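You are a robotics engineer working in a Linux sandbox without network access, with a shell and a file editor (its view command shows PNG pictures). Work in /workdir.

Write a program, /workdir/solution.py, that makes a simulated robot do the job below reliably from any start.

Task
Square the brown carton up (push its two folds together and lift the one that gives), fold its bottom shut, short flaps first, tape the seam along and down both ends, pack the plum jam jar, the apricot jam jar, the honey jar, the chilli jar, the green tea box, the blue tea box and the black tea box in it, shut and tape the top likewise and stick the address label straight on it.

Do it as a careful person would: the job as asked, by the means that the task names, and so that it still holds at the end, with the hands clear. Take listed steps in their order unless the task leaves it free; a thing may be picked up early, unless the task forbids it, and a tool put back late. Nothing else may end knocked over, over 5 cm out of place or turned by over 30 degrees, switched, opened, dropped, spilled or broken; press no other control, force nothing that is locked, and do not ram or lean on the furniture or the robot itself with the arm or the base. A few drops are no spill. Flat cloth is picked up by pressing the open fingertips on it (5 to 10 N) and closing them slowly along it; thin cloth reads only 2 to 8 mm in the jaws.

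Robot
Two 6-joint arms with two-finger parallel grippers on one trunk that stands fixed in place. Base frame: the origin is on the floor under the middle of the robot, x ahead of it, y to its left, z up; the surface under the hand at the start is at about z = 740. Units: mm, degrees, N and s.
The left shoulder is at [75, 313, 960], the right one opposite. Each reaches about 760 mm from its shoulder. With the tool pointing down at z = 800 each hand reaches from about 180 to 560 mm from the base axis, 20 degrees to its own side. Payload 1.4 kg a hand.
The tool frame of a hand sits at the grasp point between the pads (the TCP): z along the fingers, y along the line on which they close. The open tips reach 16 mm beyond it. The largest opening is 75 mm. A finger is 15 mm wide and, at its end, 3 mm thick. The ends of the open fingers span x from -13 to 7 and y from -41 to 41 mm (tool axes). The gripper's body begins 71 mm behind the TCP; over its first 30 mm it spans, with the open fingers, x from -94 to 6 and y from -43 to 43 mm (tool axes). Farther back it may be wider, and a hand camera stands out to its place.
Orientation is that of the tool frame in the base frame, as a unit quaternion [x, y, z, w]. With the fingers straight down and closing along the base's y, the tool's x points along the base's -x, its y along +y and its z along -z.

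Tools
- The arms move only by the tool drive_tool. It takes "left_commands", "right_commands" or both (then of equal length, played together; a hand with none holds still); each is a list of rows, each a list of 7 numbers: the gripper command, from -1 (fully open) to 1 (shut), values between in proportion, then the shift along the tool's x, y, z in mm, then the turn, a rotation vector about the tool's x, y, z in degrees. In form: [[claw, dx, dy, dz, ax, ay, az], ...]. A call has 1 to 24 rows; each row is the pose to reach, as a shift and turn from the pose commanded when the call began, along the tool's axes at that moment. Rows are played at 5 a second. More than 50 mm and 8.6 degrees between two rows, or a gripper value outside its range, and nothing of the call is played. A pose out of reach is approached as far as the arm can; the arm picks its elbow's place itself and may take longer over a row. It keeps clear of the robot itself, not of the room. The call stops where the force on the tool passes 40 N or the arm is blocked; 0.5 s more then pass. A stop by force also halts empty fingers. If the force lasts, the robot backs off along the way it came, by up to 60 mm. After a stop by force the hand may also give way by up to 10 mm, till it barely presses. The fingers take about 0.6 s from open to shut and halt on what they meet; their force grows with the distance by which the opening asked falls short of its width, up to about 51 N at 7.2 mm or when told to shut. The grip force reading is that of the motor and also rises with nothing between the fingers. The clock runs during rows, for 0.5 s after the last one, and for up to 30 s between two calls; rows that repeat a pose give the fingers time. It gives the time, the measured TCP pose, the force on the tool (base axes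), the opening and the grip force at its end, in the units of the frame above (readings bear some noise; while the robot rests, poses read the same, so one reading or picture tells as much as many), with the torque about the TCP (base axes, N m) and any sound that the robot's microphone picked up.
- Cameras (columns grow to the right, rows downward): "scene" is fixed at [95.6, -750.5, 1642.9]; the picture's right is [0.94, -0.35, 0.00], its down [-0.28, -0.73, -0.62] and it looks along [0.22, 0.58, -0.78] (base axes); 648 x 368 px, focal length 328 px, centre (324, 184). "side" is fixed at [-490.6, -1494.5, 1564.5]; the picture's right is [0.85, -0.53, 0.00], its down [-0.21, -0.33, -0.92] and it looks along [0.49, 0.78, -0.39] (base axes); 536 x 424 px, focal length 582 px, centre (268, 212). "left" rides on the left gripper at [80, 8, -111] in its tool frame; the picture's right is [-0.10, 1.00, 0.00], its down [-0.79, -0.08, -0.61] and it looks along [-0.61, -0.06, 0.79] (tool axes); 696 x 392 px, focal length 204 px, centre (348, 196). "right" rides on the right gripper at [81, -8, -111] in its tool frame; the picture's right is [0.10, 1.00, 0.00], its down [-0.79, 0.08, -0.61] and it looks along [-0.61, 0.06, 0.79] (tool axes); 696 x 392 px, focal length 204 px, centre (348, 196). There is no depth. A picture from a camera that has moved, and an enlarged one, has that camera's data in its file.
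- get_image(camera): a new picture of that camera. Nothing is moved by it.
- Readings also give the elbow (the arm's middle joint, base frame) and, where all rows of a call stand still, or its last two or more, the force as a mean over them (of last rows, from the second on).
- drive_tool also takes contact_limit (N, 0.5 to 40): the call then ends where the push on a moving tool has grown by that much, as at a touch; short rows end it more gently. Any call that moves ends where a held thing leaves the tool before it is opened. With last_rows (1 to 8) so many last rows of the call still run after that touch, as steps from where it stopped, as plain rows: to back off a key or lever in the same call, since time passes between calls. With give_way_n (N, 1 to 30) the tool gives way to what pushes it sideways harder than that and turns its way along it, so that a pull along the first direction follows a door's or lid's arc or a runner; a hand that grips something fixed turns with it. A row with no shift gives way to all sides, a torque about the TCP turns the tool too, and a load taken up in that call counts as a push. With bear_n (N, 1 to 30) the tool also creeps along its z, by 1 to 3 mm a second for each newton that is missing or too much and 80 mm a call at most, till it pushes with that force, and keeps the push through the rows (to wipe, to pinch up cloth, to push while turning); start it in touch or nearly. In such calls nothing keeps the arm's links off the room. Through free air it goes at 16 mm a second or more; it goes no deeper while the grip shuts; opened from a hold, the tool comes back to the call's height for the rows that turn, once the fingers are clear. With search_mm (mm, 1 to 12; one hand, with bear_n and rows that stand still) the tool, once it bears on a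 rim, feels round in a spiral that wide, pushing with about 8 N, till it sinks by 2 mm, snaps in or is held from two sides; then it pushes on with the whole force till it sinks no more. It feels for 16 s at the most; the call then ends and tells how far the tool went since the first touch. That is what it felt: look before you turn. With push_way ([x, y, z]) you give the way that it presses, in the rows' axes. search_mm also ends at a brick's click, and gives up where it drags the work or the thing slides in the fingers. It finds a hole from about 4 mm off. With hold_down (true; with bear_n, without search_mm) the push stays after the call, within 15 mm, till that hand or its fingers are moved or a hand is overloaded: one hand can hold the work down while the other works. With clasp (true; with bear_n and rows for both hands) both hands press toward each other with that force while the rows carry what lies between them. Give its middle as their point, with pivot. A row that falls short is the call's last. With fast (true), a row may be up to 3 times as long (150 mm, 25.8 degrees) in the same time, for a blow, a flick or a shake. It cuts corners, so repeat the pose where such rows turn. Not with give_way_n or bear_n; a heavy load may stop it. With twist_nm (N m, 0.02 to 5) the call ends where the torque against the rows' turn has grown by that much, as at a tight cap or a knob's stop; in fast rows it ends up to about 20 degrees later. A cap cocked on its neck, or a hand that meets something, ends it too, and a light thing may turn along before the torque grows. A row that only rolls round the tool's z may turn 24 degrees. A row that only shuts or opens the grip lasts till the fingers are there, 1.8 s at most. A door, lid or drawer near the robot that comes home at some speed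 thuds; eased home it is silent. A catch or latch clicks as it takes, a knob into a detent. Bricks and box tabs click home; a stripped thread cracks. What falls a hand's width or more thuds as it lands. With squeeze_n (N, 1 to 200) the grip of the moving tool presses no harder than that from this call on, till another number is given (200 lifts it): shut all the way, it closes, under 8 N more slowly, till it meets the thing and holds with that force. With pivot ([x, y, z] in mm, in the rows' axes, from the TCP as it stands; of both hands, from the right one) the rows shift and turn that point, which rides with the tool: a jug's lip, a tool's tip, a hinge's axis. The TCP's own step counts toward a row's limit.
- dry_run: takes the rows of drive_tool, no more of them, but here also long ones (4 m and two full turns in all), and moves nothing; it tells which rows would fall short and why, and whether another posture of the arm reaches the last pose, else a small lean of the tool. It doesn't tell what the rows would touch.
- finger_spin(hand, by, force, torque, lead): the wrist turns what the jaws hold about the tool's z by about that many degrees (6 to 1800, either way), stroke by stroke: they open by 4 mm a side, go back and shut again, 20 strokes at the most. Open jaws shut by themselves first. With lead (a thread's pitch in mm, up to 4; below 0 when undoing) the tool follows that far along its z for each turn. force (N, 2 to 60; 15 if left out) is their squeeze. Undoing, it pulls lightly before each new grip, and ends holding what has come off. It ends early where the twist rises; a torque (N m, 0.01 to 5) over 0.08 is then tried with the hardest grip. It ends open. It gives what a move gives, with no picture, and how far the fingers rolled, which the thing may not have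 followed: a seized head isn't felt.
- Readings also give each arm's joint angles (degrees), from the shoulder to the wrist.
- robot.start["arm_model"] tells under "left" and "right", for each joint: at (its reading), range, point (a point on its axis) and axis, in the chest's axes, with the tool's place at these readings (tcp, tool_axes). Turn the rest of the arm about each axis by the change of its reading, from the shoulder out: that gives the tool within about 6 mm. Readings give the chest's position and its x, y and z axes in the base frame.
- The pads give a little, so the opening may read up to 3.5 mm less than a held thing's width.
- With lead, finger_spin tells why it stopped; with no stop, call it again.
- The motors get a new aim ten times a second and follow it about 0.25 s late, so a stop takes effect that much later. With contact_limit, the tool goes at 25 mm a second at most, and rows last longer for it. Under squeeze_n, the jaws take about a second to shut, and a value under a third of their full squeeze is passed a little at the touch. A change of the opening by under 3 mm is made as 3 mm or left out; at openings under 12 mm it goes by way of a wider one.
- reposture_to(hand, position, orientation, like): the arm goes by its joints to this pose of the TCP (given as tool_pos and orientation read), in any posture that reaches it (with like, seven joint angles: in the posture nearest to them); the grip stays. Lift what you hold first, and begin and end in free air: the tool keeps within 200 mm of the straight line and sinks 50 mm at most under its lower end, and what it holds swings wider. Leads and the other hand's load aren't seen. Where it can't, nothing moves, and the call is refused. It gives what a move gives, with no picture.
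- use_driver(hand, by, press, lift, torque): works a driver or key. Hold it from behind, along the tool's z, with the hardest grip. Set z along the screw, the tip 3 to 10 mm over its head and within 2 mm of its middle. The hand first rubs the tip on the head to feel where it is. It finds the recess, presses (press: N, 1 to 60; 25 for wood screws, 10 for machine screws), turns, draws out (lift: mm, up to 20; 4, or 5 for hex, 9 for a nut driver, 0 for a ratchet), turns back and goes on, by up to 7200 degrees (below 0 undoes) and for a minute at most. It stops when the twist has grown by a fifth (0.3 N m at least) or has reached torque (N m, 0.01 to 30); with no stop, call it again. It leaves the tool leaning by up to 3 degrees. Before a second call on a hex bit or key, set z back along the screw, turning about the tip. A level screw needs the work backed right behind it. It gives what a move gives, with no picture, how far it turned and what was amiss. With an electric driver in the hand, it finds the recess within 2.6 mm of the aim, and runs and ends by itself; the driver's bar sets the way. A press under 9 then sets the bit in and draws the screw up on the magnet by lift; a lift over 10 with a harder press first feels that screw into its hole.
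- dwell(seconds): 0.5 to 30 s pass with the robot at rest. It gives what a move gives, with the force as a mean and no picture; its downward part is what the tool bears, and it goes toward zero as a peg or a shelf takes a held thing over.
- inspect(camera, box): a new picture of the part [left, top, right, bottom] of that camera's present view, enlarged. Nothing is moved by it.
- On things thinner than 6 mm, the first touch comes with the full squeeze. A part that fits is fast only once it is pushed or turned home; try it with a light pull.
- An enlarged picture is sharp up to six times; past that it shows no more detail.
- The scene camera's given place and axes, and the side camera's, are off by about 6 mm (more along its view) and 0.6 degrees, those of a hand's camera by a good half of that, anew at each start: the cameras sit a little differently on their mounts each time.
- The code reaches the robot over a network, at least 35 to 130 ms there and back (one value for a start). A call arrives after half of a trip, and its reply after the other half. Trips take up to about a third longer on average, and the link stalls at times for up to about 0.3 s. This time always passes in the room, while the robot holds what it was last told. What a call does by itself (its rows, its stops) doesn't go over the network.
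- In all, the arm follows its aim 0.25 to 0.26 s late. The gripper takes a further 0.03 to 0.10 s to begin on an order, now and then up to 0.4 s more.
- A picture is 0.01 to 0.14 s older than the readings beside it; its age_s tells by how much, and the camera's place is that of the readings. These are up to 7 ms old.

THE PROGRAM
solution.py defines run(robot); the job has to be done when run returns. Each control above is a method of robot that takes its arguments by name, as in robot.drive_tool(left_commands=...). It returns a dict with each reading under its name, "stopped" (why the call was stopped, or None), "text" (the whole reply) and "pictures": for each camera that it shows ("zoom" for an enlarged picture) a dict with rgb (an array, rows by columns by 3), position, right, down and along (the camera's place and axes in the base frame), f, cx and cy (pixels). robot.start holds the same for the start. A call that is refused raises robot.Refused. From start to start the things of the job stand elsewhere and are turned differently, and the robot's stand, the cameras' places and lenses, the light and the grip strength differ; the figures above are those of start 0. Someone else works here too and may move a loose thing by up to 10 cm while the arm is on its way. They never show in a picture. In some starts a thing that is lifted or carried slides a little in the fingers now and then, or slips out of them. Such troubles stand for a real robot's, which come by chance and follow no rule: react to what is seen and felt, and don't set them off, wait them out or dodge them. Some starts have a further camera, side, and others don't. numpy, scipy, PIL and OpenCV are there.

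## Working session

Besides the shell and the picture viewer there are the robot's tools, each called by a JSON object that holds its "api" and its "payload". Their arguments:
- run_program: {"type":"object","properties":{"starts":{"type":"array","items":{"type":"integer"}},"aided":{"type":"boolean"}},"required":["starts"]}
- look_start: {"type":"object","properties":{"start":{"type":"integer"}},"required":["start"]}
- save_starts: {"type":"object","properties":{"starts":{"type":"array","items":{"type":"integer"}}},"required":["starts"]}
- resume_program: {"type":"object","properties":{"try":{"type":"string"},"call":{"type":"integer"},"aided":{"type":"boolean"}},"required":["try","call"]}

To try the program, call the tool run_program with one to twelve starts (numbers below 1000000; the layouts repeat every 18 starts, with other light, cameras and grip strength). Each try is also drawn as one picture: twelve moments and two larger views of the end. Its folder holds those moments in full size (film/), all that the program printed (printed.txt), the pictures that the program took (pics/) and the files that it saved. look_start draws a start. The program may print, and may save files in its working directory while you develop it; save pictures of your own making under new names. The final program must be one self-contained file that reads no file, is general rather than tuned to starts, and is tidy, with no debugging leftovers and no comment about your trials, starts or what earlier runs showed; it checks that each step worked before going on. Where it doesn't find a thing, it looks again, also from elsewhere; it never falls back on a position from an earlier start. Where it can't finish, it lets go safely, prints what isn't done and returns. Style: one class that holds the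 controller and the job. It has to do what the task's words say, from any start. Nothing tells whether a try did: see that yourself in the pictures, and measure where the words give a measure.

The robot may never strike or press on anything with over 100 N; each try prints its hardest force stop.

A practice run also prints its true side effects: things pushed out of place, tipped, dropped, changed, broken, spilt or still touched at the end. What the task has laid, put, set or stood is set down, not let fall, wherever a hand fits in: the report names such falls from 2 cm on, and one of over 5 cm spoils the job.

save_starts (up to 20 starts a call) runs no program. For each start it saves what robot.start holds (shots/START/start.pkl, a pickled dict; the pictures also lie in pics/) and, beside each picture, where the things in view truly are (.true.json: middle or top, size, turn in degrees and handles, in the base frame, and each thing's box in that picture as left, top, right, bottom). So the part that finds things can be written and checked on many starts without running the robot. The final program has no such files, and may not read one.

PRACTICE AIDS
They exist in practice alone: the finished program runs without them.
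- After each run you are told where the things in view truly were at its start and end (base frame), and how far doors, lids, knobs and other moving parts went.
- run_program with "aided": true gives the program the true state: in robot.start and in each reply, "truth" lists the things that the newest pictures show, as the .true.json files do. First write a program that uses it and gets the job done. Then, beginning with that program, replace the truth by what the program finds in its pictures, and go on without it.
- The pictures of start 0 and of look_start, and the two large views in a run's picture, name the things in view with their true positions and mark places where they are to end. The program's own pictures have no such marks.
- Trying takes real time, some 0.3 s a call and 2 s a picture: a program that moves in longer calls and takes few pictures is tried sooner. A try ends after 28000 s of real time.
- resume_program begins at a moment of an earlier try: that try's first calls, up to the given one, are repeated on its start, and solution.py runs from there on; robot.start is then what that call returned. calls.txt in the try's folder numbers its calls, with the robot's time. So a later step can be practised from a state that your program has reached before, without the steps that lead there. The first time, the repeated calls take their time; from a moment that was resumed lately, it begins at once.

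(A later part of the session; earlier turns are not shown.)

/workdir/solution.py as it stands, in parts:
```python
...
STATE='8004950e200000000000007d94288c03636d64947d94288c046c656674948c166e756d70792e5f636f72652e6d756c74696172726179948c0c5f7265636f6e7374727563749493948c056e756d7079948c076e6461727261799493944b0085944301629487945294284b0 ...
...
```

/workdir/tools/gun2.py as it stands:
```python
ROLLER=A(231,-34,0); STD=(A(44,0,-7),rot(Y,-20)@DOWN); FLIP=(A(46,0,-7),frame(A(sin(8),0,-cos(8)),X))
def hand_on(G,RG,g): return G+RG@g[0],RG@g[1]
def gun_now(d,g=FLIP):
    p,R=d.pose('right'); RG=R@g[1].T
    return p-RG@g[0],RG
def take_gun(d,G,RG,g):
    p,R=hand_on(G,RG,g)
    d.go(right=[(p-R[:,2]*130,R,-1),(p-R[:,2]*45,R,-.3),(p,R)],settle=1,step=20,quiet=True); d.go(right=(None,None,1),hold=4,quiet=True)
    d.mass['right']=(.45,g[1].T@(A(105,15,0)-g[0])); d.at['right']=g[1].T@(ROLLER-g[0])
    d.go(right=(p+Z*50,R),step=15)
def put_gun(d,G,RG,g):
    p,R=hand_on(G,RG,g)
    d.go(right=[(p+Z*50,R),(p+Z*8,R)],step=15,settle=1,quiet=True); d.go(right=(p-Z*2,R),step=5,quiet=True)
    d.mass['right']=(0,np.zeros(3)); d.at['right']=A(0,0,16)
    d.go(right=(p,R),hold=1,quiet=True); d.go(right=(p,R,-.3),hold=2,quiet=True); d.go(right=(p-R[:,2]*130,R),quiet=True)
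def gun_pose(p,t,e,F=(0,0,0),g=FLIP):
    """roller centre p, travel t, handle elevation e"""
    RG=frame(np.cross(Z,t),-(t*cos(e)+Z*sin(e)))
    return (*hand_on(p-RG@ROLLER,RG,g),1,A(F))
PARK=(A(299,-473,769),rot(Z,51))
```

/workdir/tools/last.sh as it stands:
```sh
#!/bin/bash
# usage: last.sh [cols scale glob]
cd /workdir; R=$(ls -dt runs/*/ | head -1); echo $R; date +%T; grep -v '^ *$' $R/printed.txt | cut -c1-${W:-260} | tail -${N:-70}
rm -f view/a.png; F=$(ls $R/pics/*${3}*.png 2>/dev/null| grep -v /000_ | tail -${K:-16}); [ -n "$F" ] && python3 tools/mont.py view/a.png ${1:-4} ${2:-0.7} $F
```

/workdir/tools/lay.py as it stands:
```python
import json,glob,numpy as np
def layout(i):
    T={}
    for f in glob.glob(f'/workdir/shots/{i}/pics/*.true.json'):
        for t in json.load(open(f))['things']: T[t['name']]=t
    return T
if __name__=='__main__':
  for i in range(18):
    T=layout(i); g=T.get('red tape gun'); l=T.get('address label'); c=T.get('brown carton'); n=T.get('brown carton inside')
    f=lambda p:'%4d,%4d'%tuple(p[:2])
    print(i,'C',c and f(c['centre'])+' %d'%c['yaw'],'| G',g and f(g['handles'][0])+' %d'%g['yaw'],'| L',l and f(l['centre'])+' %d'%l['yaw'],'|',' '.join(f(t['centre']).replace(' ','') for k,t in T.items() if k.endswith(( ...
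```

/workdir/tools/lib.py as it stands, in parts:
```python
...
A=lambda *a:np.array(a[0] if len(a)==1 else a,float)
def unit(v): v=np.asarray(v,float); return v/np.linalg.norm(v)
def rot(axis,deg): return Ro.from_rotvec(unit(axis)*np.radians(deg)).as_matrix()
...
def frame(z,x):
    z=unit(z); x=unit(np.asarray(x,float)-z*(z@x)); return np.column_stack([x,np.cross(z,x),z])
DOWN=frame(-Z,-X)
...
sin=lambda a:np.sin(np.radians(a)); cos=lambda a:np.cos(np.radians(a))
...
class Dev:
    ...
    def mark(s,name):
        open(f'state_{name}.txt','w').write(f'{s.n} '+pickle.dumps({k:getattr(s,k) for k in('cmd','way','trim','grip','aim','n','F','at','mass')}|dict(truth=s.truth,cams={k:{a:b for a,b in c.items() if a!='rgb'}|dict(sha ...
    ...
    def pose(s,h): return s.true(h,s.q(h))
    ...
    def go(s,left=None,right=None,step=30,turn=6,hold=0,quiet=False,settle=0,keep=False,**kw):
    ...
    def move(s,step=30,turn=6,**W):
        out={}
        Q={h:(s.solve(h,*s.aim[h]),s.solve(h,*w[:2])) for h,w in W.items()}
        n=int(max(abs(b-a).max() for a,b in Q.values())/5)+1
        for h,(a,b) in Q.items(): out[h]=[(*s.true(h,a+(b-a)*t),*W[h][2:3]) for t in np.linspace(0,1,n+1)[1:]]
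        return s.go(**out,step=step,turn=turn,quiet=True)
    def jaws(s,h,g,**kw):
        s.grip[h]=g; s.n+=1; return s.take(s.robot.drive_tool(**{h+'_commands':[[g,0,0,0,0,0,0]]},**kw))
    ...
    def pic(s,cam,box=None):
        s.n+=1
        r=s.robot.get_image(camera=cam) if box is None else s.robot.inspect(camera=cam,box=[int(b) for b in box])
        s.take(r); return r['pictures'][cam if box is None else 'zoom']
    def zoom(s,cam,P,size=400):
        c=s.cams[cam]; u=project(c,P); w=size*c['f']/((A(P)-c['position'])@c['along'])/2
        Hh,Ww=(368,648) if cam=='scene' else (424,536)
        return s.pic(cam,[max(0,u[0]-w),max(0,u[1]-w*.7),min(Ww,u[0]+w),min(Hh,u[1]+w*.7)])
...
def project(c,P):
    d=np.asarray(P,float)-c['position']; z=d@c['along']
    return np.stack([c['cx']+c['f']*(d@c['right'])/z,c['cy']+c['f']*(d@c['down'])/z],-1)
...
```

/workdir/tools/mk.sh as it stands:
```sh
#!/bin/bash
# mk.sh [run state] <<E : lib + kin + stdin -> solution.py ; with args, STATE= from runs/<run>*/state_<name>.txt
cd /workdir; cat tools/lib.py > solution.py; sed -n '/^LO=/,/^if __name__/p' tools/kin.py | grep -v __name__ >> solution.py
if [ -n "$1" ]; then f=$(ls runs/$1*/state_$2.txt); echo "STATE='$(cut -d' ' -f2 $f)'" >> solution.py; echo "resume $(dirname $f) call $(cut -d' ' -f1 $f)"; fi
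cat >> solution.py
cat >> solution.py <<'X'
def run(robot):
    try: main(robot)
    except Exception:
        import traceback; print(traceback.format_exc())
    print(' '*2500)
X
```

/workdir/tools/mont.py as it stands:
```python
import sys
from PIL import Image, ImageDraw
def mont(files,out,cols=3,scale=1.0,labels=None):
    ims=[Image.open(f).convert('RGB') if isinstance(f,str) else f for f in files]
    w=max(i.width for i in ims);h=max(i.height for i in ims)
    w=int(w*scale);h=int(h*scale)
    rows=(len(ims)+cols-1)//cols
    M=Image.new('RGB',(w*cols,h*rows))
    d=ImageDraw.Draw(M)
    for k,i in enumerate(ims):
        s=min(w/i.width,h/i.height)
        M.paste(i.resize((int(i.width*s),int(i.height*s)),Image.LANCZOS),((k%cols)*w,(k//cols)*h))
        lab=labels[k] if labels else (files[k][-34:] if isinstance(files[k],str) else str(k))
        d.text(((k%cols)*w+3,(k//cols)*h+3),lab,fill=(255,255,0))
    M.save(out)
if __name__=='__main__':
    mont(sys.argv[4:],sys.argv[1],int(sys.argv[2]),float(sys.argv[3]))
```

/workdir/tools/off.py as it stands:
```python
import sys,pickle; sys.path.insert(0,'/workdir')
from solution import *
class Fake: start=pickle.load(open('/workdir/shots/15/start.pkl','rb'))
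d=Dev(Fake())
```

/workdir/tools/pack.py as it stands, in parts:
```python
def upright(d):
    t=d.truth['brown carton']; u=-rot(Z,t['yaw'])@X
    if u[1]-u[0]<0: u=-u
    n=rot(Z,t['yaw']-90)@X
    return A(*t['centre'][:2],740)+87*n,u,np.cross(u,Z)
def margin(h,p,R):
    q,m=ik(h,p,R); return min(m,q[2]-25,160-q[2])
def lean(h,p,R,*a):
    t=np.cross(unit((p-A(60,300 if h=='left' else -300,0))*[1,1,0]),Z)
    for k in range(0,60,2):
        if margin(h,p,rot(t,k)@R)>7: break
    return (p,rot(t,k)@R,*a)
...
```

View /workdir/view/b.png

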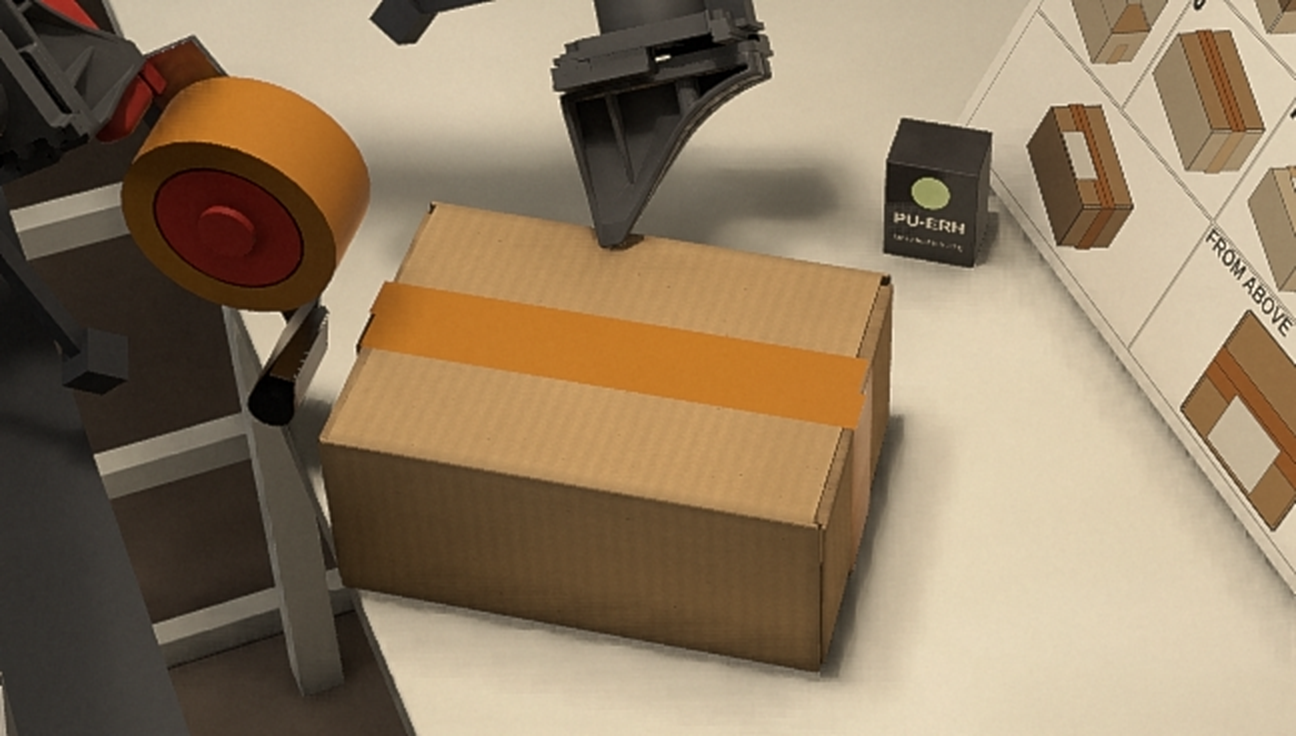

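```bash
cd /workdir
cat > /tmp/m.py <<'E'
def aimcam(d,h,eye,target,up=Z):
    """tool pose that puts the camera at eye looking at target"""
    s=1 if h=='left' else -1
    al=unit(A(-.61,-.06*s,.79)); dn=A(-.79,-.08*s,-.61); Cc=frame(al,dn)
    Cw=frame(unit(A(target)-eye),-up); R=Cw@Cc.T
    return eye-R@A(80,8*s,-111),R
def main(robot):
    d=Dev(robot,state=STATE)
    C,u,v=upright(d)
    d.go(left=(A(330,250,1030),DOWN,-1),quiet=True)
    p,R=hand_on(*PARK,FLIP); d.move(right=(p+Z*200,R),step=20); put_gun(d,*PARK,FLIP); d.mark('parked')
    d.move(right=(A(380,-330,980),DOWN,-1)); d.pic('right'); d.zoom('scene',A(513,-455,815),250)
    L=d.truth['address label']; print(L,d.truth['label feeder'])
    d.move(right=(A(480,-440,900),rot(Y,-15)@DOWN,-1)); d.pic('right'); d.pic('right',[200,0,500,200])
    d.move(right=(A(480,-300,1000),DOWN,-1))
    g=(C-u*190-v*20+Z*90,frame(-Z,-u)); d.move(right=(g[0]+Z*100,g[1])); d.go(right=g); c=d.pic('right'); x=project(c,C-u*122+Z*50); d.pic('right',[x[0]-90,x[1]-55,x[0]+90,x[1]+55])
    d.go(right=(g[0]+Z*150,g[1]));  d.move(right=(A(380,-330,980),DOWN,-1))
    g=lean('left',C+u*170+v*30+Z*100,frame(-Z,u)); d.move(left=(g[0]+Z*100,g[1])); d.go(left=g); c=d.pic('left'); x=project(c,C+u*122+Z*50); d.pic('left',[x[0]-90,x[1]-55,x[0]+90,x[1]+55])
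E
cat tools/flap.py tools/pack.py tools/gun2.py tools/tape.py /tmp/m.py | tools/mk.sh 058 taped
```

```text
resume runs/058_start15 call 429
```

{"api": "resume_program", "payload": {"try": "runs/058_start15", "call": 429, "aided": true}}

```text
start 15: the program ran to its end; ended at 855 s after 28 calls; force stops 0; side effects: none; picture: runs/059_start15/film.png
truly, at the start (base frame, mm): brown carton middle [463.0, 70.0, 742.0], turned -90.0 degrees; plum jam jar middle [343.0, 237.0, 771.0], turned -158.0 degrees; brown carton inside top [418.0, 70.0, 828.0], turned -90.0 degrees; apricot jam jar middle [340.0, 377.0, 771.0], turned 73.0 degrees; honey jar middle [478.0, 342.0, 771.0], turned -95.0 degrees; chilli jar middle [429.0, 412.0, 771.0], turned 163.0 degrees; green tea box middle [541.0, 331.0, 774.0], turned 80.0 degrees; blue tea box middle [631.0, 294.0, 774.0], turned 121.0 degrees; black tea box middle [644.0, 83.0, 774.0], turned -38.0 degrees; address label middle [513.0, -455.0, 815.0], turned -90.0 degrees; brown carton back bottom flap middle [369.0, -100.0, 752.0], turned to 0.0 degrees (shut 90.0, open 0.0); brown carton front bottom flap middle [369.0, 70.0, 742.0], turned to 0.0 degrees (shut 90.0, open 0.0); brown carton right bottom flap middle [373.0, -135.0, 745.0], turned to -0.0 degrees (shut 90.0, open 0.0); brown carton left bottom flap middle [373.0, 105.0, 749.0], turned to 0.0 degrees (shut 90.0, open 0.0); brown carton back wall middle [463.0, -100.0, 752.0], turned to 178.0 degrees (shut 90.0, open 0.0); brown carton right wall middle [463.0, -135.0, 745.0], turned to 2.0 degrees (shut 90.0, open 0.0)
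truly, at the end (base frame, mm): brown carton middle [360.0, -107.0, 792.0], turned 143.0 degrees; black tea box middle [644.0, 83.0, 774.0], turned -38.0 degrees; address label middle [513.0, -455.0, 815.0], turned -90.0 degrees; brown carton right wall middle [313.0, 37.0, 792.0], turned to 88.6 degrees (shut 90.0, open 0.0); brown carton right top flap middle [348.0, 12.0, 839.0], turned to 89.9 degrees (shut 90.0, open 0.0); brown carton right bottom flap middle [348.0, 12.0, 745.0], turned to 89.7 degrees (shut 90.0, open 0.0); brown carton back top flap middle [435.0, 0.0, 843.0], turned to 90.2 degrees (shut 90.0, open 0.0); brown carton back wall middle [461.0, 35.0, 792.0], turned to 91.4 degrees (shut 90.0, open 0.0); brown carton front top flap middle [386.0, -72.0, 843.0], turned to 90.2 degrees (shut 90.0, open 0.0); red tape gun middle [351.0, -391.0, 769.0], turned 52.0 degrees; brown carton left top flap middle [473.0, -84.0, 839.0], turned to 89.9 degrees (shut 90.0, open 0.0); label feeder middle [539.0, -455.0, 777.0], turned -90.0 degrees; brown carton left wall middle [508.0, -109.0, 792.0], turned to 88.6 degrees (shut 90.0, open 0.0)
truly, parts that move: brown carton back bottom flap turns from 90 (shut) to 0 (open) degrees: 0 at the start, 0 to 0 on the way, 0 at the end; brown carton front bottom flap turns from 90 (shut) to 0 (open) degrees: 0 at the start, 0 to 90 on the way, 90 at the end; brown carton right bottom flap turns from 90 (shut) to 0 (open) degrees: -0 at the start, -0 to 89.7 on the way, 89.7 at the end; brown carton left bottom flap turns from 90 (shut) to 0 (open) degrees: 0 at the start, 0 to 89.7 on the way, 89.7 at the end; brown carton back wall turns from 90 (shut) to 0 (open) degrees: 178 at the start, 91.3 to 178 on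 the way, 91.4 at the end; brown carton right wall turns from 90 (shut) to 0 (open) degrees: 2 at the start, 2 to 88.7 on the way, 88.6 at the end; brown carton right top flap turns from 90 (shut) to 0 (open) degrees: 90 at the start, 89.9 to 90 on the way, 89.9 at the end; brown carton back top flap turns from 90 (shut) to 0 (open) degrees: 90 at the start, 90 to 90.3 on the way, 90.2 at the end
```

```bash
cd /workdir && K=9 tools/last.sh 3 0.7
```

```text
runs/059_start15/
13:14:15
{'name': 'address label', 'centre': [513.0, -455.0, 815.0], 'size': [76.0, 114.0, 0.0], 'yaw': -90.0, 'tilt': 0, 'foot_top_z': [814.0, 816.0]} {'name': 'label feeder', 'centre': [539.0, -455.0, 777.0], 'size': [120.0, 118.0, 75.0], 'yaw': -90.0, 'tilt': 0, 'fo
!! out of reach right [ 480. -300. 1000.] [ 1. 40. 46. 86. 91. -3.] [ -3.  -0.  -3.   0. -14.  -0.]
!! out of reach right [ 552.1 -167.8  930. ] [  21.   54.   37.   86.   94. -116.] [ -2.   2.  -1.  -2.  -6. -15.]
!! out of reach right [ 550.6 -166.3  904.4] [  21.   54.   43.   81.   94. -116.] [-0.  1. -0. -1. -0. -4.]
[448] go t=839 r p=[ 547.2 -163.8  830.4] e=[-4.9  4.1  0.4] r=[-3.  -0.7 -9.1] F=[ 0.8 -0.3  0.8] w=74.9 q=[  22   58   52   71   94 -116] 
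!! out of reach right [ 552.1 -167.8  830. ] [  21.   59.   51.   71.   94. -116.] [ -1.   2.   0.  -4.  -2. -15.]
[451] go t=841 r p=[ 548.2 -165.8  979.8] e=[-3.9  2.1 -0.2] r=[ 0.3 -9.2 -9.5] F=[ 0.3  0.  -1. ] w=74.9 q=[  22   49   37   87   94 -116] 
!! out of reach right [ 552.1 -167.8  980. ] [  21.   48.   38.   86.   94. -116.] [ -4.   2.  -2.   1. -14. -15.]
[455] go t=855 l p=[290.6  90.3 841.1] e=[-4.1  1.6  1.1] r=[ 0.9  0.6 -0.7] F=[ 0.2 -0.9  0.2] w=74.9 q=[ 43  23 108  46  91   9] 
```

View /workdir/view/a.png

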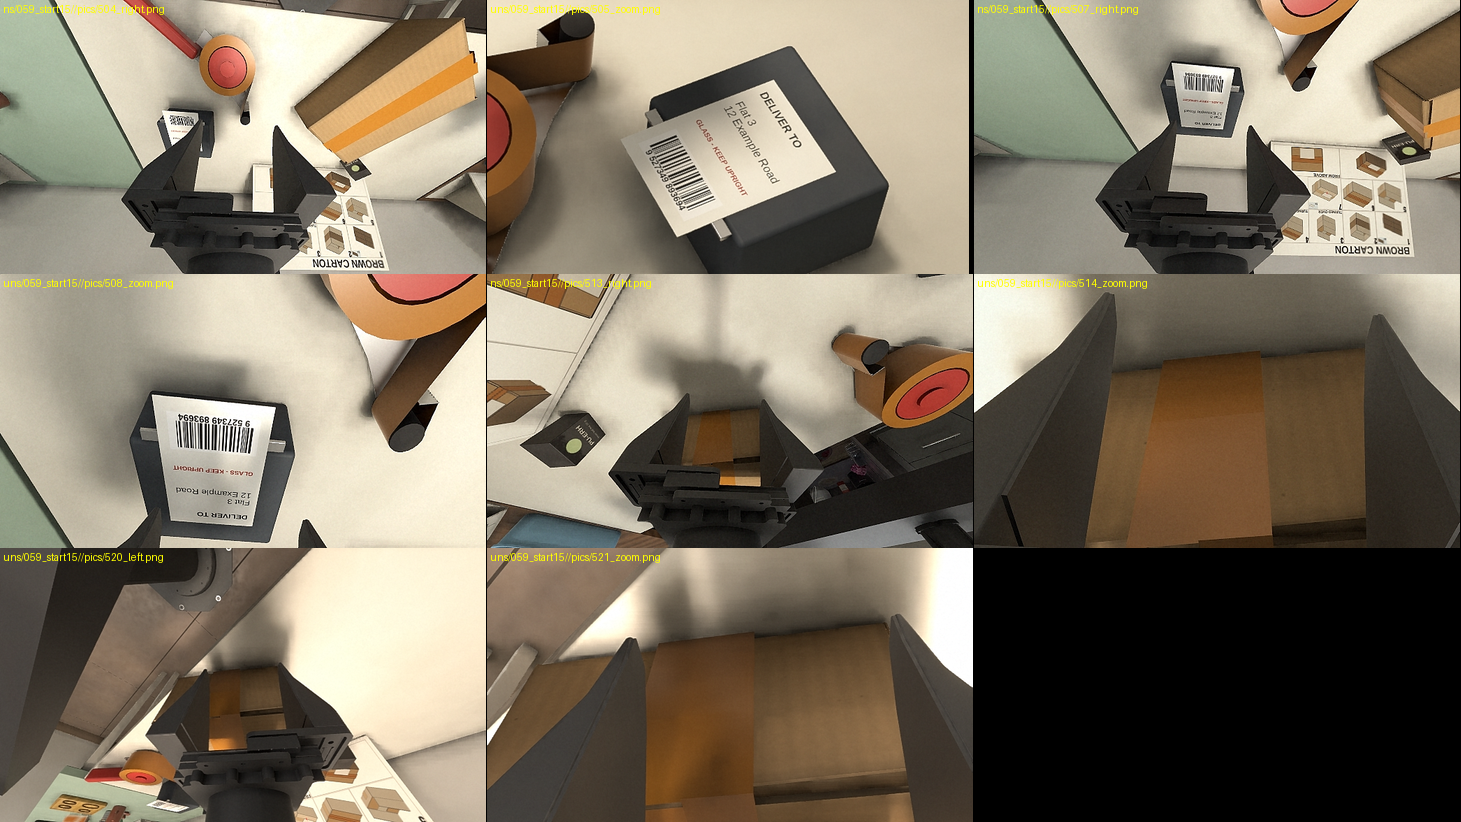

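```bash
cd /workdir && python3 -c "
from PIL import Image, ImageOps
import numpy as np
ims=[Image.open('runs/059_start15/pics/%s_zoom.png'%n).convert('RGB') for n in (514,521)]
W=Image.new('RGB',(1392,700))
for i,a in enumerate(ims):
    b=np.asarray(a).astype(float)/255; b=(np.clip(b*1.6,0,1)**.8*255).astype('uint8'); W.paste(Image.fromarray(b),(696*i,0))
for i,n in enumerate(('513_right','520_left')):
    a=Image.open('runs/059_start15/pics/%s.png'%n).convert('RGB').crop((232,160,464,262+60)).resize((696,486),Image.LANCZOS).crop((0,170,696,478))
    b=np.asarray(a).astype(float)/255; b=(np.clip(b*1.4,0,1)**.8*255).astype('uint8'); W.paste(Image.fromarray(b),(696*i,392))
W.save('view/b.png')"
```

```text
(no output)
```

View /workdir/view/b.png

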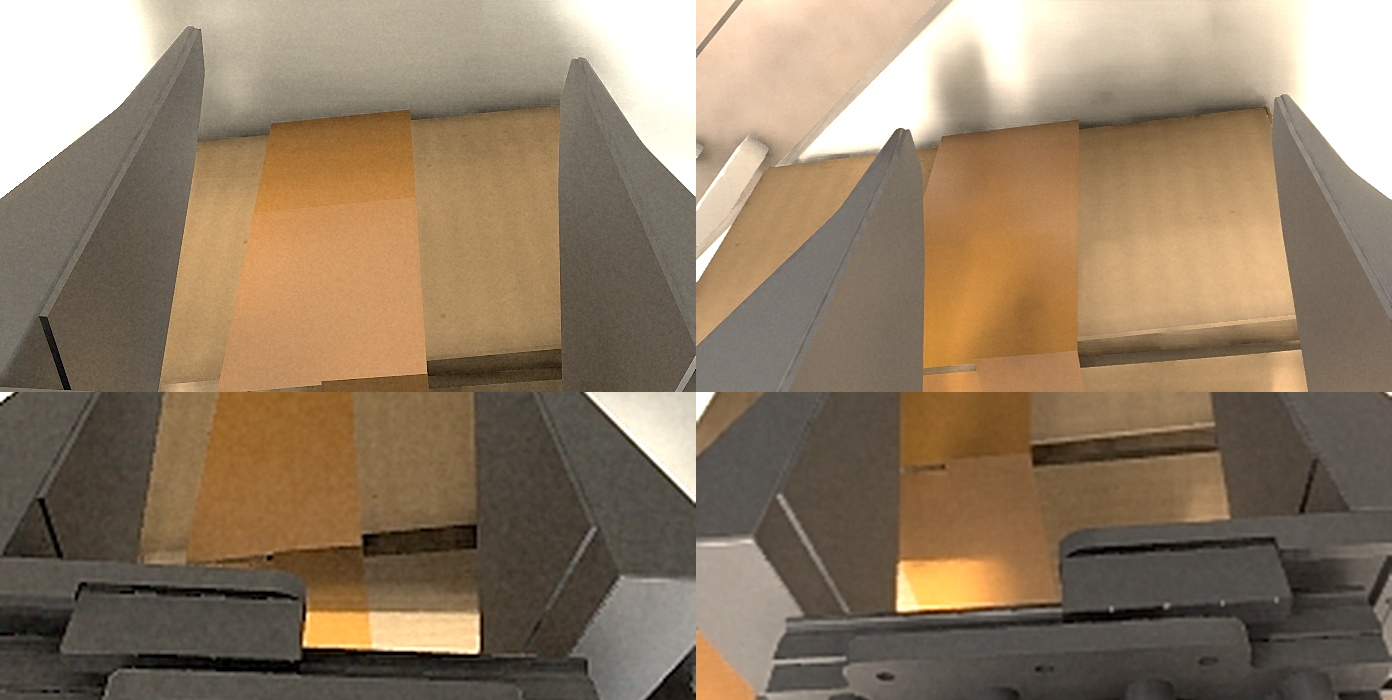

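```bash
cd /workdir
python3 tools/lay.py | cut -c1-75; cat > /tmp/s10.py <<'E'
import sys; sys.path.insert(0,'/workdir/tools')
from off import *
from lay import layout
for i in range(18):
    T=layout(i); l=T['address label']; c=A(l['centre']); a=rot(Z,l['yaw']+90)@X
    out=[]
    for roll in(1,-1):
      s=''
      for phi in(0,15,30,45):
        ok=[]
        for psi in range(-90,91,15):
            dd=rot(Z,psi)@a; z=dd*cos(phi)-Z*sin(phi); R=frame(z,roll*np.cross(Z,dd))
            p=c-a*(57-18)-z*16
            if margin('right',p,R)>5: ok.append(psi)
        s+=f' {phi}:'+(f'{ok[0]}..{ok[-1]}' if ok else '-')
      out.append(s)
    print(i,c[:2],l['yaw'],'camL',out[0],'| camR',out[1])
E
python3 /tmp/s10.py
```

```text
0 C  340, -42 -74 | G None | L  339,-590 -91 | 339,149 302,310 528,221 422,
1 C None | G None | L  413,-355 -90 | 213,329 521,484 236,524 415,521 472,3
2 C  463, 120 -90 | G None | L  513,-405 -90 | 420,466 299,348 637,310 461,
3 C  433,  60 -69 | G  399,-276 -10 | L  502,-470 -82 | 577,293 367,268 648
4 C  352,  57 -67 | G None | L  575,-469 -109 | 350,286 279,425 551,308 605
5 C  422, 103 -85 | G None | L  466,-423 -110 | 363,280 374,532 360,376 446
6 C  402, -50 -75 | G None | L  400,-599 -92 | 447,350 338,151 434,145 620,
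7 C  406,  73 -84 | G None | L  443,-494 -55 | 402,344 382,265 503,375 545,
8 C  460,   5 -79 | G None | L  558,-545 -124 | 401,357 406,225 493,258 735
9 C  394,  58 -81 | G None | L  540,-483 -63 | 442,315 352,262 725,286 485,
10 C None | G None | L  561,-427 -99 | 373,320 401,516 674,235 374,409 749,
11 C  363,  70 -90 | G None | L  413,-455 -90 | 265,231 247,410 244,335 457
12 C  376,  16 -85 | G None | L  369,-512 -110 | 199,187 191,31 370,303 470
13 C  463, 120 -90 | G None | L  513,-405 -90 | 370,307 459,485 683,284 640
14 C None | G None | L  563,-405 -90 | 390,351 368,451 540,272 695,157 752,
15 C  463,  70 -90 | G None | L  513,-455 -90 | 343,237 340,377 478,342 429
16 C  364, 111 -71 | G None | L  421,-445 -94 | 413,388 387,463 369,288 287
17 C  487,  93 -103 | G None | L  444,-462 -93 | 324,286 441,319 424,409 59
0 [ 339. -590.] -91.0 camL  0:- 15:-15..15 30:-30..30 45:-75..45 | camR  0:- 15:-90..-90 30:-90..-75 45:-90..-30
1 [ 413. -355.] -90.0 camL  0:- 15:30..60 30:30..75 45:15..90 | camR  0:- 15:-90..-45 30:-90..-45 45:-90..-45
2 [ 513. -405.] -90.0 camL  0:- 15:15..60 30:-45..60 45:-30..75 | camR  0:- 15:-90..-45 30:-90..15 45:-90..0
3 [ 502. -470.] -82.0 camL  0:- 15:0..30 30:-60..45 45:-45..45 | camR  0:- 15:-90..-60 30:-90..-15 45:-90..-15
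4 [ 575. -469.] -109.0 camL  0:45..60 15:-30..60 30:-30..60 45:-15..75 | camR  0:-60..-45 15:-60..30 30:-60..30 45:-60..15
5 [ 466. -423.] -110.0 camL  0:- 15:30..75 30:30..90 45:-15..90 | camR  0:- 15:-60..-30 30:-75..-15 45:-90..30
6 [ 400. -599.] -92.0 camL  0:- 15:-15..30 30:-60..30 45:-60..45 | camR  0:- 15:-90..-75 30:-90..-15 45:-90..-30
7 [ 443. -494.] -55.0 camL  0:- 15:-45..0 30:-60..15 45:-90..15 | camR  0:- 15:-90..-90 30:-90..-75 45:-90..-45
8 [ 558. -545.] -124.0 camL  0:60..60 15:-30..75 30:-15..75 45:-15..75 | camR  0:-45..-45 15:-60..45 30:-60..30 45:-60..30
9 [ 540. -483.] -63.0 camL  0:0..0 15:-90..15 30:-75..15 45:-75..15 | camR  0:- 15:-90..-15 30:-90..-30 45:-90..-30
10 [ 561. -427.] -99.0 camL  0:- 15:-45..60 30:-30..60 45:-30..75 | camR  0:-60..-60 15:-75..30 30:-75..15 45:-75..15
11 [ 413. -455.] -90.0 camL  0:- 15:15..45 30:0..60 45:-15..75 | camR  0:- 15:-90..-60 30:-90..-60 45:-90..-45
12 [ 369. -512.] -110.0 camL  0:- 15:15..60 30:15..75 45:0..90 | camR  0:- 15:-90..-60 30:-90..-45 45:-90..-45
13 [ 513. -405.] -90.0 camL  0:- 15:15..60 30:-45..60 45:-30..75 | camR  0:- 15:-90..-45 30:-90..15 45:-90..0
14 [ 563. -405.] -90.0 camL  0:45..45 15:-45..60 30:-30..60 45:-30..60 | camR  0:- 15:-75..30 30:-90..15 45:-90..0
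15 [ 513. -455.] -90.0 camL  0:- 15:-60..45 30:-45..60 45:-45..60 | camR  0:- 15:-90..15 30:-90..0 45:-90..0
16 [ 421. -445.] -94.0 camL  0:- 15:15..45 30:15..60 45:0..75 | camR  0:- 15:-90..-60 30:-90..-45 45:-90..-30
17 [ 444. -462.] -93.0 camL  0:- 15:15..45 30:0..60 45:-45..75 | camR  0:- 15:-90..-60 30:-90..-45 45:-90..0
```

```bash
cd /workdir && cat > tools/label.py <<'E'
def label_pose(tipc,a,phi,psi=0,roll=1,g=1):
    dd=rot(Z,psi)@a; z=dd*cos(phi)-Z*sin(phi)
    return tipc-16*z,frame(z,roll*np.cross(Z,dd)),g
E
cat > /tmp/m.py <<'E'
def main(robot):
    d=Dev(robot,state=STATE)
    C,u,v=upright(d); L=d.truth['address label']; c=A(L['centre']); a=rot(Z,L['yaw']+90)@X
    def look(tag,P=None):
        d.zoom('scene',d.pose('right')[0]+A(30,0,-10) if P is None else P,300); L=d.truth['address label']; print(tag,L['centre'],L['size'],L['yaw'],L['tilt'],L['foot_top_z'],d.r['right_gripper_width'])
    d.zoom('scene',A(720,-150,810),260)
    T=c-a*39+Z*2; p,R,_=label_pose(T,a,35)
    d.move(right=(p-R[:,2]*40+Z*110,R,-.3)); d.go(right=(p-R[:,2]*40,R),settle=1); d.go(right=(p,R),step=10,settle=2); look('open'); d.pic('right')
    d.jaws('right',1,squeeze_n=10); d.jaws('right',1); look('shut'); d.pic('right'); d.mark('pinched')
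    d.go(right=(p+Z*15-a*8,R),step=6); look('up15')
    d.go(right=(p+Z*40-a*15,R),step=8); look('up40')
    d.go(right=(p+Z*90-a*20,R),step=10); look('up90'); d.pic('right')
    d.go(right=(p+Z*150-a*20,R),step=15); look('up150'); d.pic('right'); d.mark('label')
E
cat tools/flap.py tools/pack.py tools/label.py /tmp/m.py | tools/mk.sh 059 parked
```

```text
resume runs/059_start15 call 438
```

{"api": "resume_program", "payload": {"try": "runs/059_start15", "call": 438, "aided": true}}

```text
start 15: the program ran to its end; ended at 836 s after 21 calls; force stops 0; side effects: parcel label is still touched; picture: runs/060_start15/film.png
truly, at the start (base frame, mm): brown carton middle [463.0, 70.0, 742.0], turned -90.0 degrees; plum jam jar middle [343.0, 237.0, 771.0], turned -158.0 degrees; brown carton inside top [418.0, 70.0, 828.0], turned -90.0 degrees; apricot jam jar middle [340.0, 377.0, 771.0], turned 73.0 degrees; honey jar middle [478.0, 342.0, 771.0], turned -95.0 degrees; chilli jar middle [429.0, 412.0, 771.0], turned 163.0 degrees; green tea box middle [541.0, 331.0, 774.0], turned 80.0 degrees; blue tea box middle [631.0, 294.0, 774.0], turned 121.0 degrees; black tea box middle [644.0, 83.0, 774.0], turned -38.0 degrees; address label middle [513.0, -455.0, 815.0], turned -90.0 degrees; brown carton back bottom flap middle [369.0, -100.0, 752.0], turned to 0.0 degrees (shut 90.0, open 0.0); brown carton front bottom flap middle [369.0, 70.0, 742.0], turned to 0.0 degrees (shut 90.0, open 0.0); brown carton right bottom flap middle [373.0, -135.0, 745.0], turned to -0.0 degrees (shut 90.0, open 0.0); brown carton left bottom flap middle [373.0, 105.0, 749.0], turned to 0.0 degrees (shut 90.0, open 0.0); brown carton back wall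 middle [463.0, -100.0, 752.0], turned to 178.0 degrees (shut 90.0, open 0.0); brown carton right wall middle [463.0, -135.0, 745.0], turned to 2.0 degrees (shut 90.0, open 0.0)
truly, at the end (base frame, mm): brown carton middle [360.0, -107.0, 792.0], turned 143.0 degrees; black tea box middle [644.0, 83.0, 774.0], turned -38.0 degrees; address label middle [488.0, -453.0, 943.0], turned -90.0 degrees; label feeder middle [539.0, -455.0, 777.0], turned -90.0 degrees; red tape gun middle [351.0, -392.0, 769.0], turned 51.0 degrees; brown carton right top flap middle [348.0, 12.0, 839.0], turned to 89.9 degrees (shut 90.0, open 0.0); brown carton back top flap middle [435.0, 0.0, 843.0], turned to 90.2 degrees (shut 90.0, open 0.0); brown carton back wall middle [461.0, 35.0, 792.0], turned to 91.4 degrees (shut 90.0, open 0.0); brown carton front top flap middle [386.0, -72.0, 843.0], turned to 90.2 degrees (shut 90.0, open 0.0); brown carton left top flap middle [473.0, -84.0, 839.0], turned to 89.9 degrees (shut 90.0, open 0.0); brown carton left wall middle [508.0, -109.0, 792.0], turned to 88.6 degrees (shut 90.0, open 0.0); brown carton front bottom flap middle [386.0, -72.0, 742.0], turned to 90.0 degrees (shut 90.0, open 0.0)
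truly, parts that move: brown carton back bottom flap turns from 90 (shut) to 0 (open) degrees: 0 at the start, 0 to 0 on the way, 0 at the end; brown carton front bottom flap turns from 90 (shut) to 0 (open) degrees: 0 at the start, 0 to 90 on the way, 90 at the end; brown carton right bottom flap turns from 90 (shut) to 0 (open) degrees: -0 at the start, -0 to -0 on the way, -0 at the end; brown carton left bottom flap turns from 90 (shut) to 0 (open) degrees: 0 at the start, 0 to 0 on the way, 0 at the end; brown carton back wall turns from 90 (shut) to 0 (open) degrees: 178 at the start, 91.4 to 178 on the way, 91.4 at the end; brown carton right wall turns from 90 (shut) to 0 (open) degrees: 2 at the start, 2 to 2 on the way, 2 at the end; brown carton back top flap turns from 90 (shut) to 0 (open) degrees: 90.2 at the start, 90.2 to 90.2 on the way, 90.2 at the end; brown carton right top flap turns from 90 (shut) to 0 (open) degrees: 89.9 at the start, 89.9 to 89.9 on the way, 89.9 at the end
```

```bash
cd /workdir && K=12 tools/last.sh 3 0.65
```

```text
runs/060_start15/
13:18:24
[442] go t=824 r p=[ 434.3 -459.3  856.1] e=[ 6.2 -4.3  7. ] r=[-1.1 -1.7 -0.5] F=[-1.7  1.1  1.4] w=48.8 q=[-39  21 139 -29  59  62] 
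[443] go t=826 r p=[ 460.9 -455.6  827.9] e=[ 0.  -0.6  1.7] r=[0.1 0.2 0.4] F=[-0.6  0.   1.5] w=48.8 q=[-36  30 133 -31  61  63] 
open [513.0, -455.0, 815.0] [76.0, 114.0, 0.0] -90.0 0 [814.0, 816.0] 48.8
shut [513.0, -455.0, 818.0] [76.0, 114.0, 0.0] -90.0 0 [815.0, 821.0] 8.2
[450] go t=831 r p=[ 454.1 -453.3  843.1] e=[1.2 1.7 2. ] r=[ 0.4 -0.6  0.8] F=[ 1.6 -1.3 -1.7] w=0.4 q=[-37  26 135 -29  60  63] 
up15 [509.0, -449.0, 829.0] [76.0, 114.0, 0.0] -89.0 10 [815.0, 844.0] 0.4
[452] go t=833 r p=[ 445.5 -454.2  866.7] e=[-0.4  0.8  0.5] r=[-0.  -0.3  0.4] F=[ 1.4 -0.2 -1.4] w=0.4 q=[-37  20 135 -23  60  62] 
up40 [498.0, -450.0, 841.0] [76.0, 114.0, 0.0] -90.0 27 [815.0, 867.0] 0.4
[454] go t=834 r p=[ 442.6 -454.8  917.7] e=[1.7 0.2 1.5] r=[-0.4 -0.6  0.2] F=[-0.2 -0.5 -1.5] w=0.4 q=[-38  11 132 -11  60  62] 
up90 [487.0, -451.0, 879.0] [76.0, 114.0, 0.0] -90.0 45 [841.0, 918.0] 0.4
[457] go t=836 r p=[ 444.5 -457.3  981.3] e=[ 3.6 -2.3  5.1] r=[-0.6 -1.   0.3] F=[ 0.8  0.6 -1.3] w=0.4 q=[-38   3 124   4  60  62] 
up150 [489.0, -454.0, 944.0] [76.0, 114.0, 0.0] -90.0 44 [906.0, 982.0] 0.4
```

View /workdir/view/a.png

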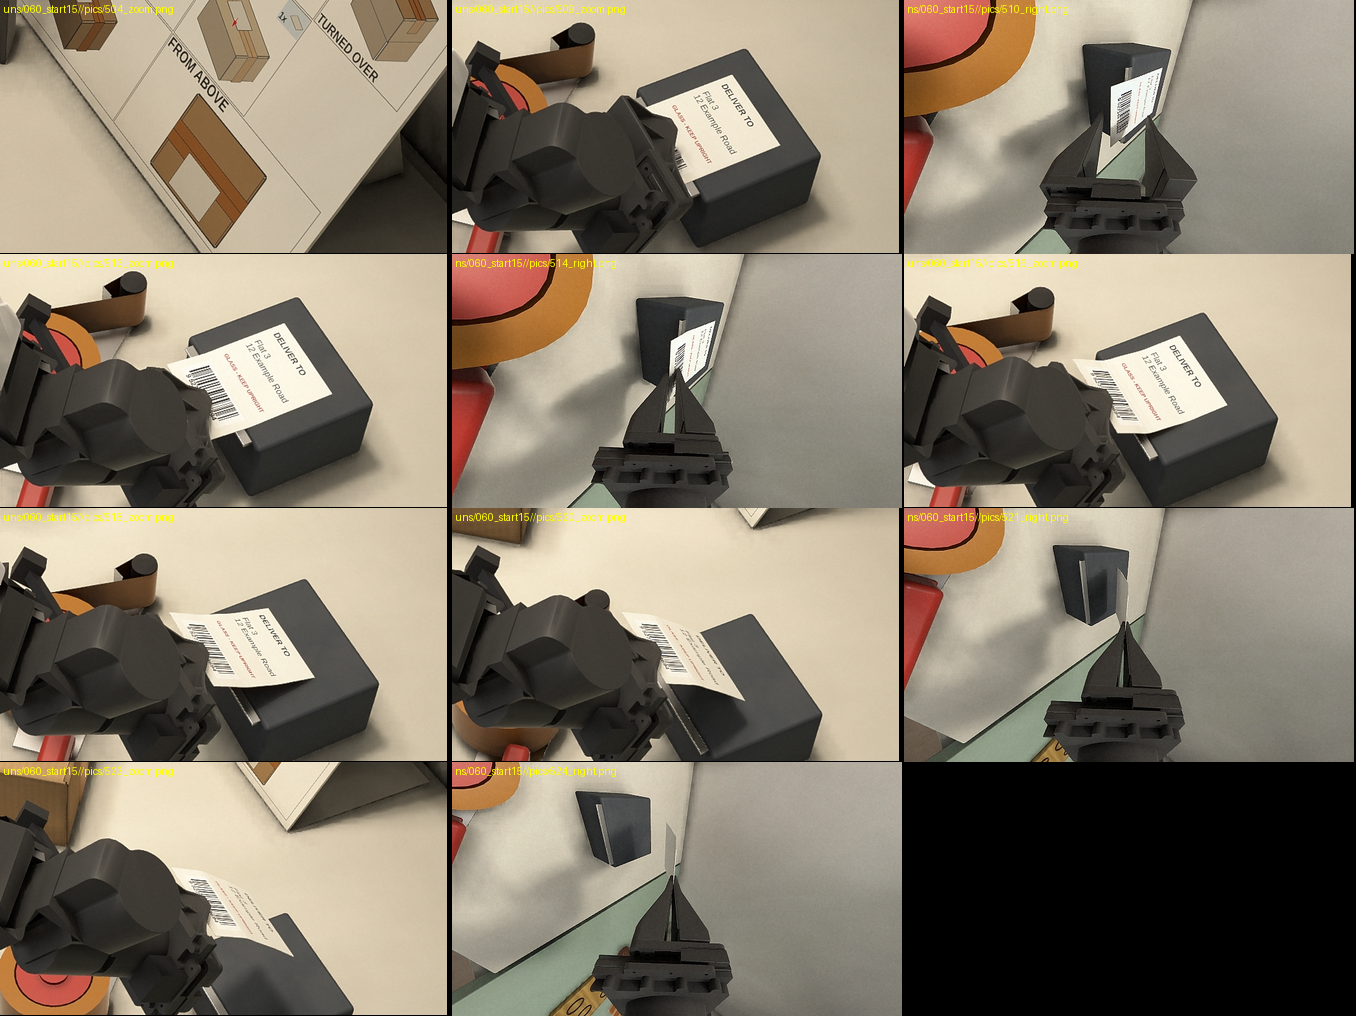

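```bash
cd /workdir
cat > /tmp/s10.py <<'E'
import sys; sys.path.insert(0,'/workdir/tools')
from off import *
from lay import layout
for i in range(18):
    T=layout(i); l=T['address label']; c=A(l['centre']); a=rot(Z,l['yaw']+90)@X
    s=''
    for phi in(30,40,50,60):
        ok=[psi for psi in range(-30,31,5) if margin('right',*label_pose(c-a*39,a,phi,psi)[:2])>5]
        s+=f' {phi}:'+(f'{ok[0]}..{ok[-1]}' if ok else '-')
    print(i,s,end=' |')
print()
for C in(A(412,-37,740),A(445,-55,740)):
  for yaw in(53,40,25,10):
    u=rot(Z,yaw)@Y; v=np.cross(u,Z)
    print(C,yaw,[[round(margin('right',*label_pose(C-39*u-40*v+Z*(103+h),u,th)[:2])) for h in(0,80)] for th in(30,40,50,60,70)])
E
python3 /tmp/s10.py; python3 - <<'E'
from PIL import Image
import numpy as np, cv2
a=np.asarray(Image.open('/workdir/runs/060_start15/pics/504_zoom.png').convert('RGB'))
Image.fromarray(a[110:368,180:440]).resize((780,774),Image.LANCZOS).save('/workdir/view/b.png')
E
```

```text
0  30:-30..30 40:-30..30 50:-30..30 60:-30..30 |1  30:25..30 40:20..30 50:5..30 60:-30..30 |2  30:-30..30 40:-30..30 50:-30..30 60:-30..30 |3  30:-30..30 40:-30..30 50:-30..30 60:-30..30 |4  30:-30..30 40:-25..30 50:-25..30 60:-25..30 |5  30:20..30 40:5..30 50:-20..30 60:-20..30 |6  30:-30..30 40:-30..30 50:-30..30 60:-30..30 |7  30:-30..15 40:-30..25 50:-30..30 60:-30..30 |8  30:-20..30 40:-20..30 50:-15..30 60:-15..30 |9  30:-30..25 40:-30..25 50:-30..25 60:-30..25 |10  30:-30..30 40:-30..30 50:-30..30 60:-30..30 |11  30:0..30 40:-10..30 50:-30..30 60:-30..30 |12  30:15..30 40:5..30 50:-10..30 60:-30..30 |13  30:-30..30 40:-30..30 50:-30..30 60:-30..30 |14  30:-30..30 40:-30..30 50:-30..30 60:-30..30 |15  30:-30..30 40:-30..30 50:-30..30 60:-30..30 |16  30:5..30 40:0..30 50:-25..30 60:-30..30 |17  30:-5..30 40:-20..30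 50:-30..30 60:-30..30 |
[412. -37. 740.] 53 [[-50, -59], [-31, -45], [-23, -31], [-7, -26], [6, -21]]
[412. -37. 740.] 40 [[-30, -38], [-10, -31], [2, -17], [10, -8], [16, -1]]
[412. -37. 740.] 25 [[12, -1], [20, 5], [24, 9], [27, 11], [28, 11]]
[412. -37. 740.] 10 [[28, 28], [38, 32], [45, 30], [42, 26], [38, 22]]
[445. -55. 740.] 53 [[-79, -87], [-59, -73], [-39, -57], [-18, -40], [-8, -23]]
[445. -55. 740.] 40 [[-36, -46], [-24, -34], [-18, -27], [0, -22], [9, -19]]
[445. -55. 740.] 25 [[-1, -16], [9, -6], [15, -1], [19, 2], [22, 4]]
[445. -55. 740.] 10 [[28, 23], [38, 24], [38, 22], [36, 20], [33, 17]]
```

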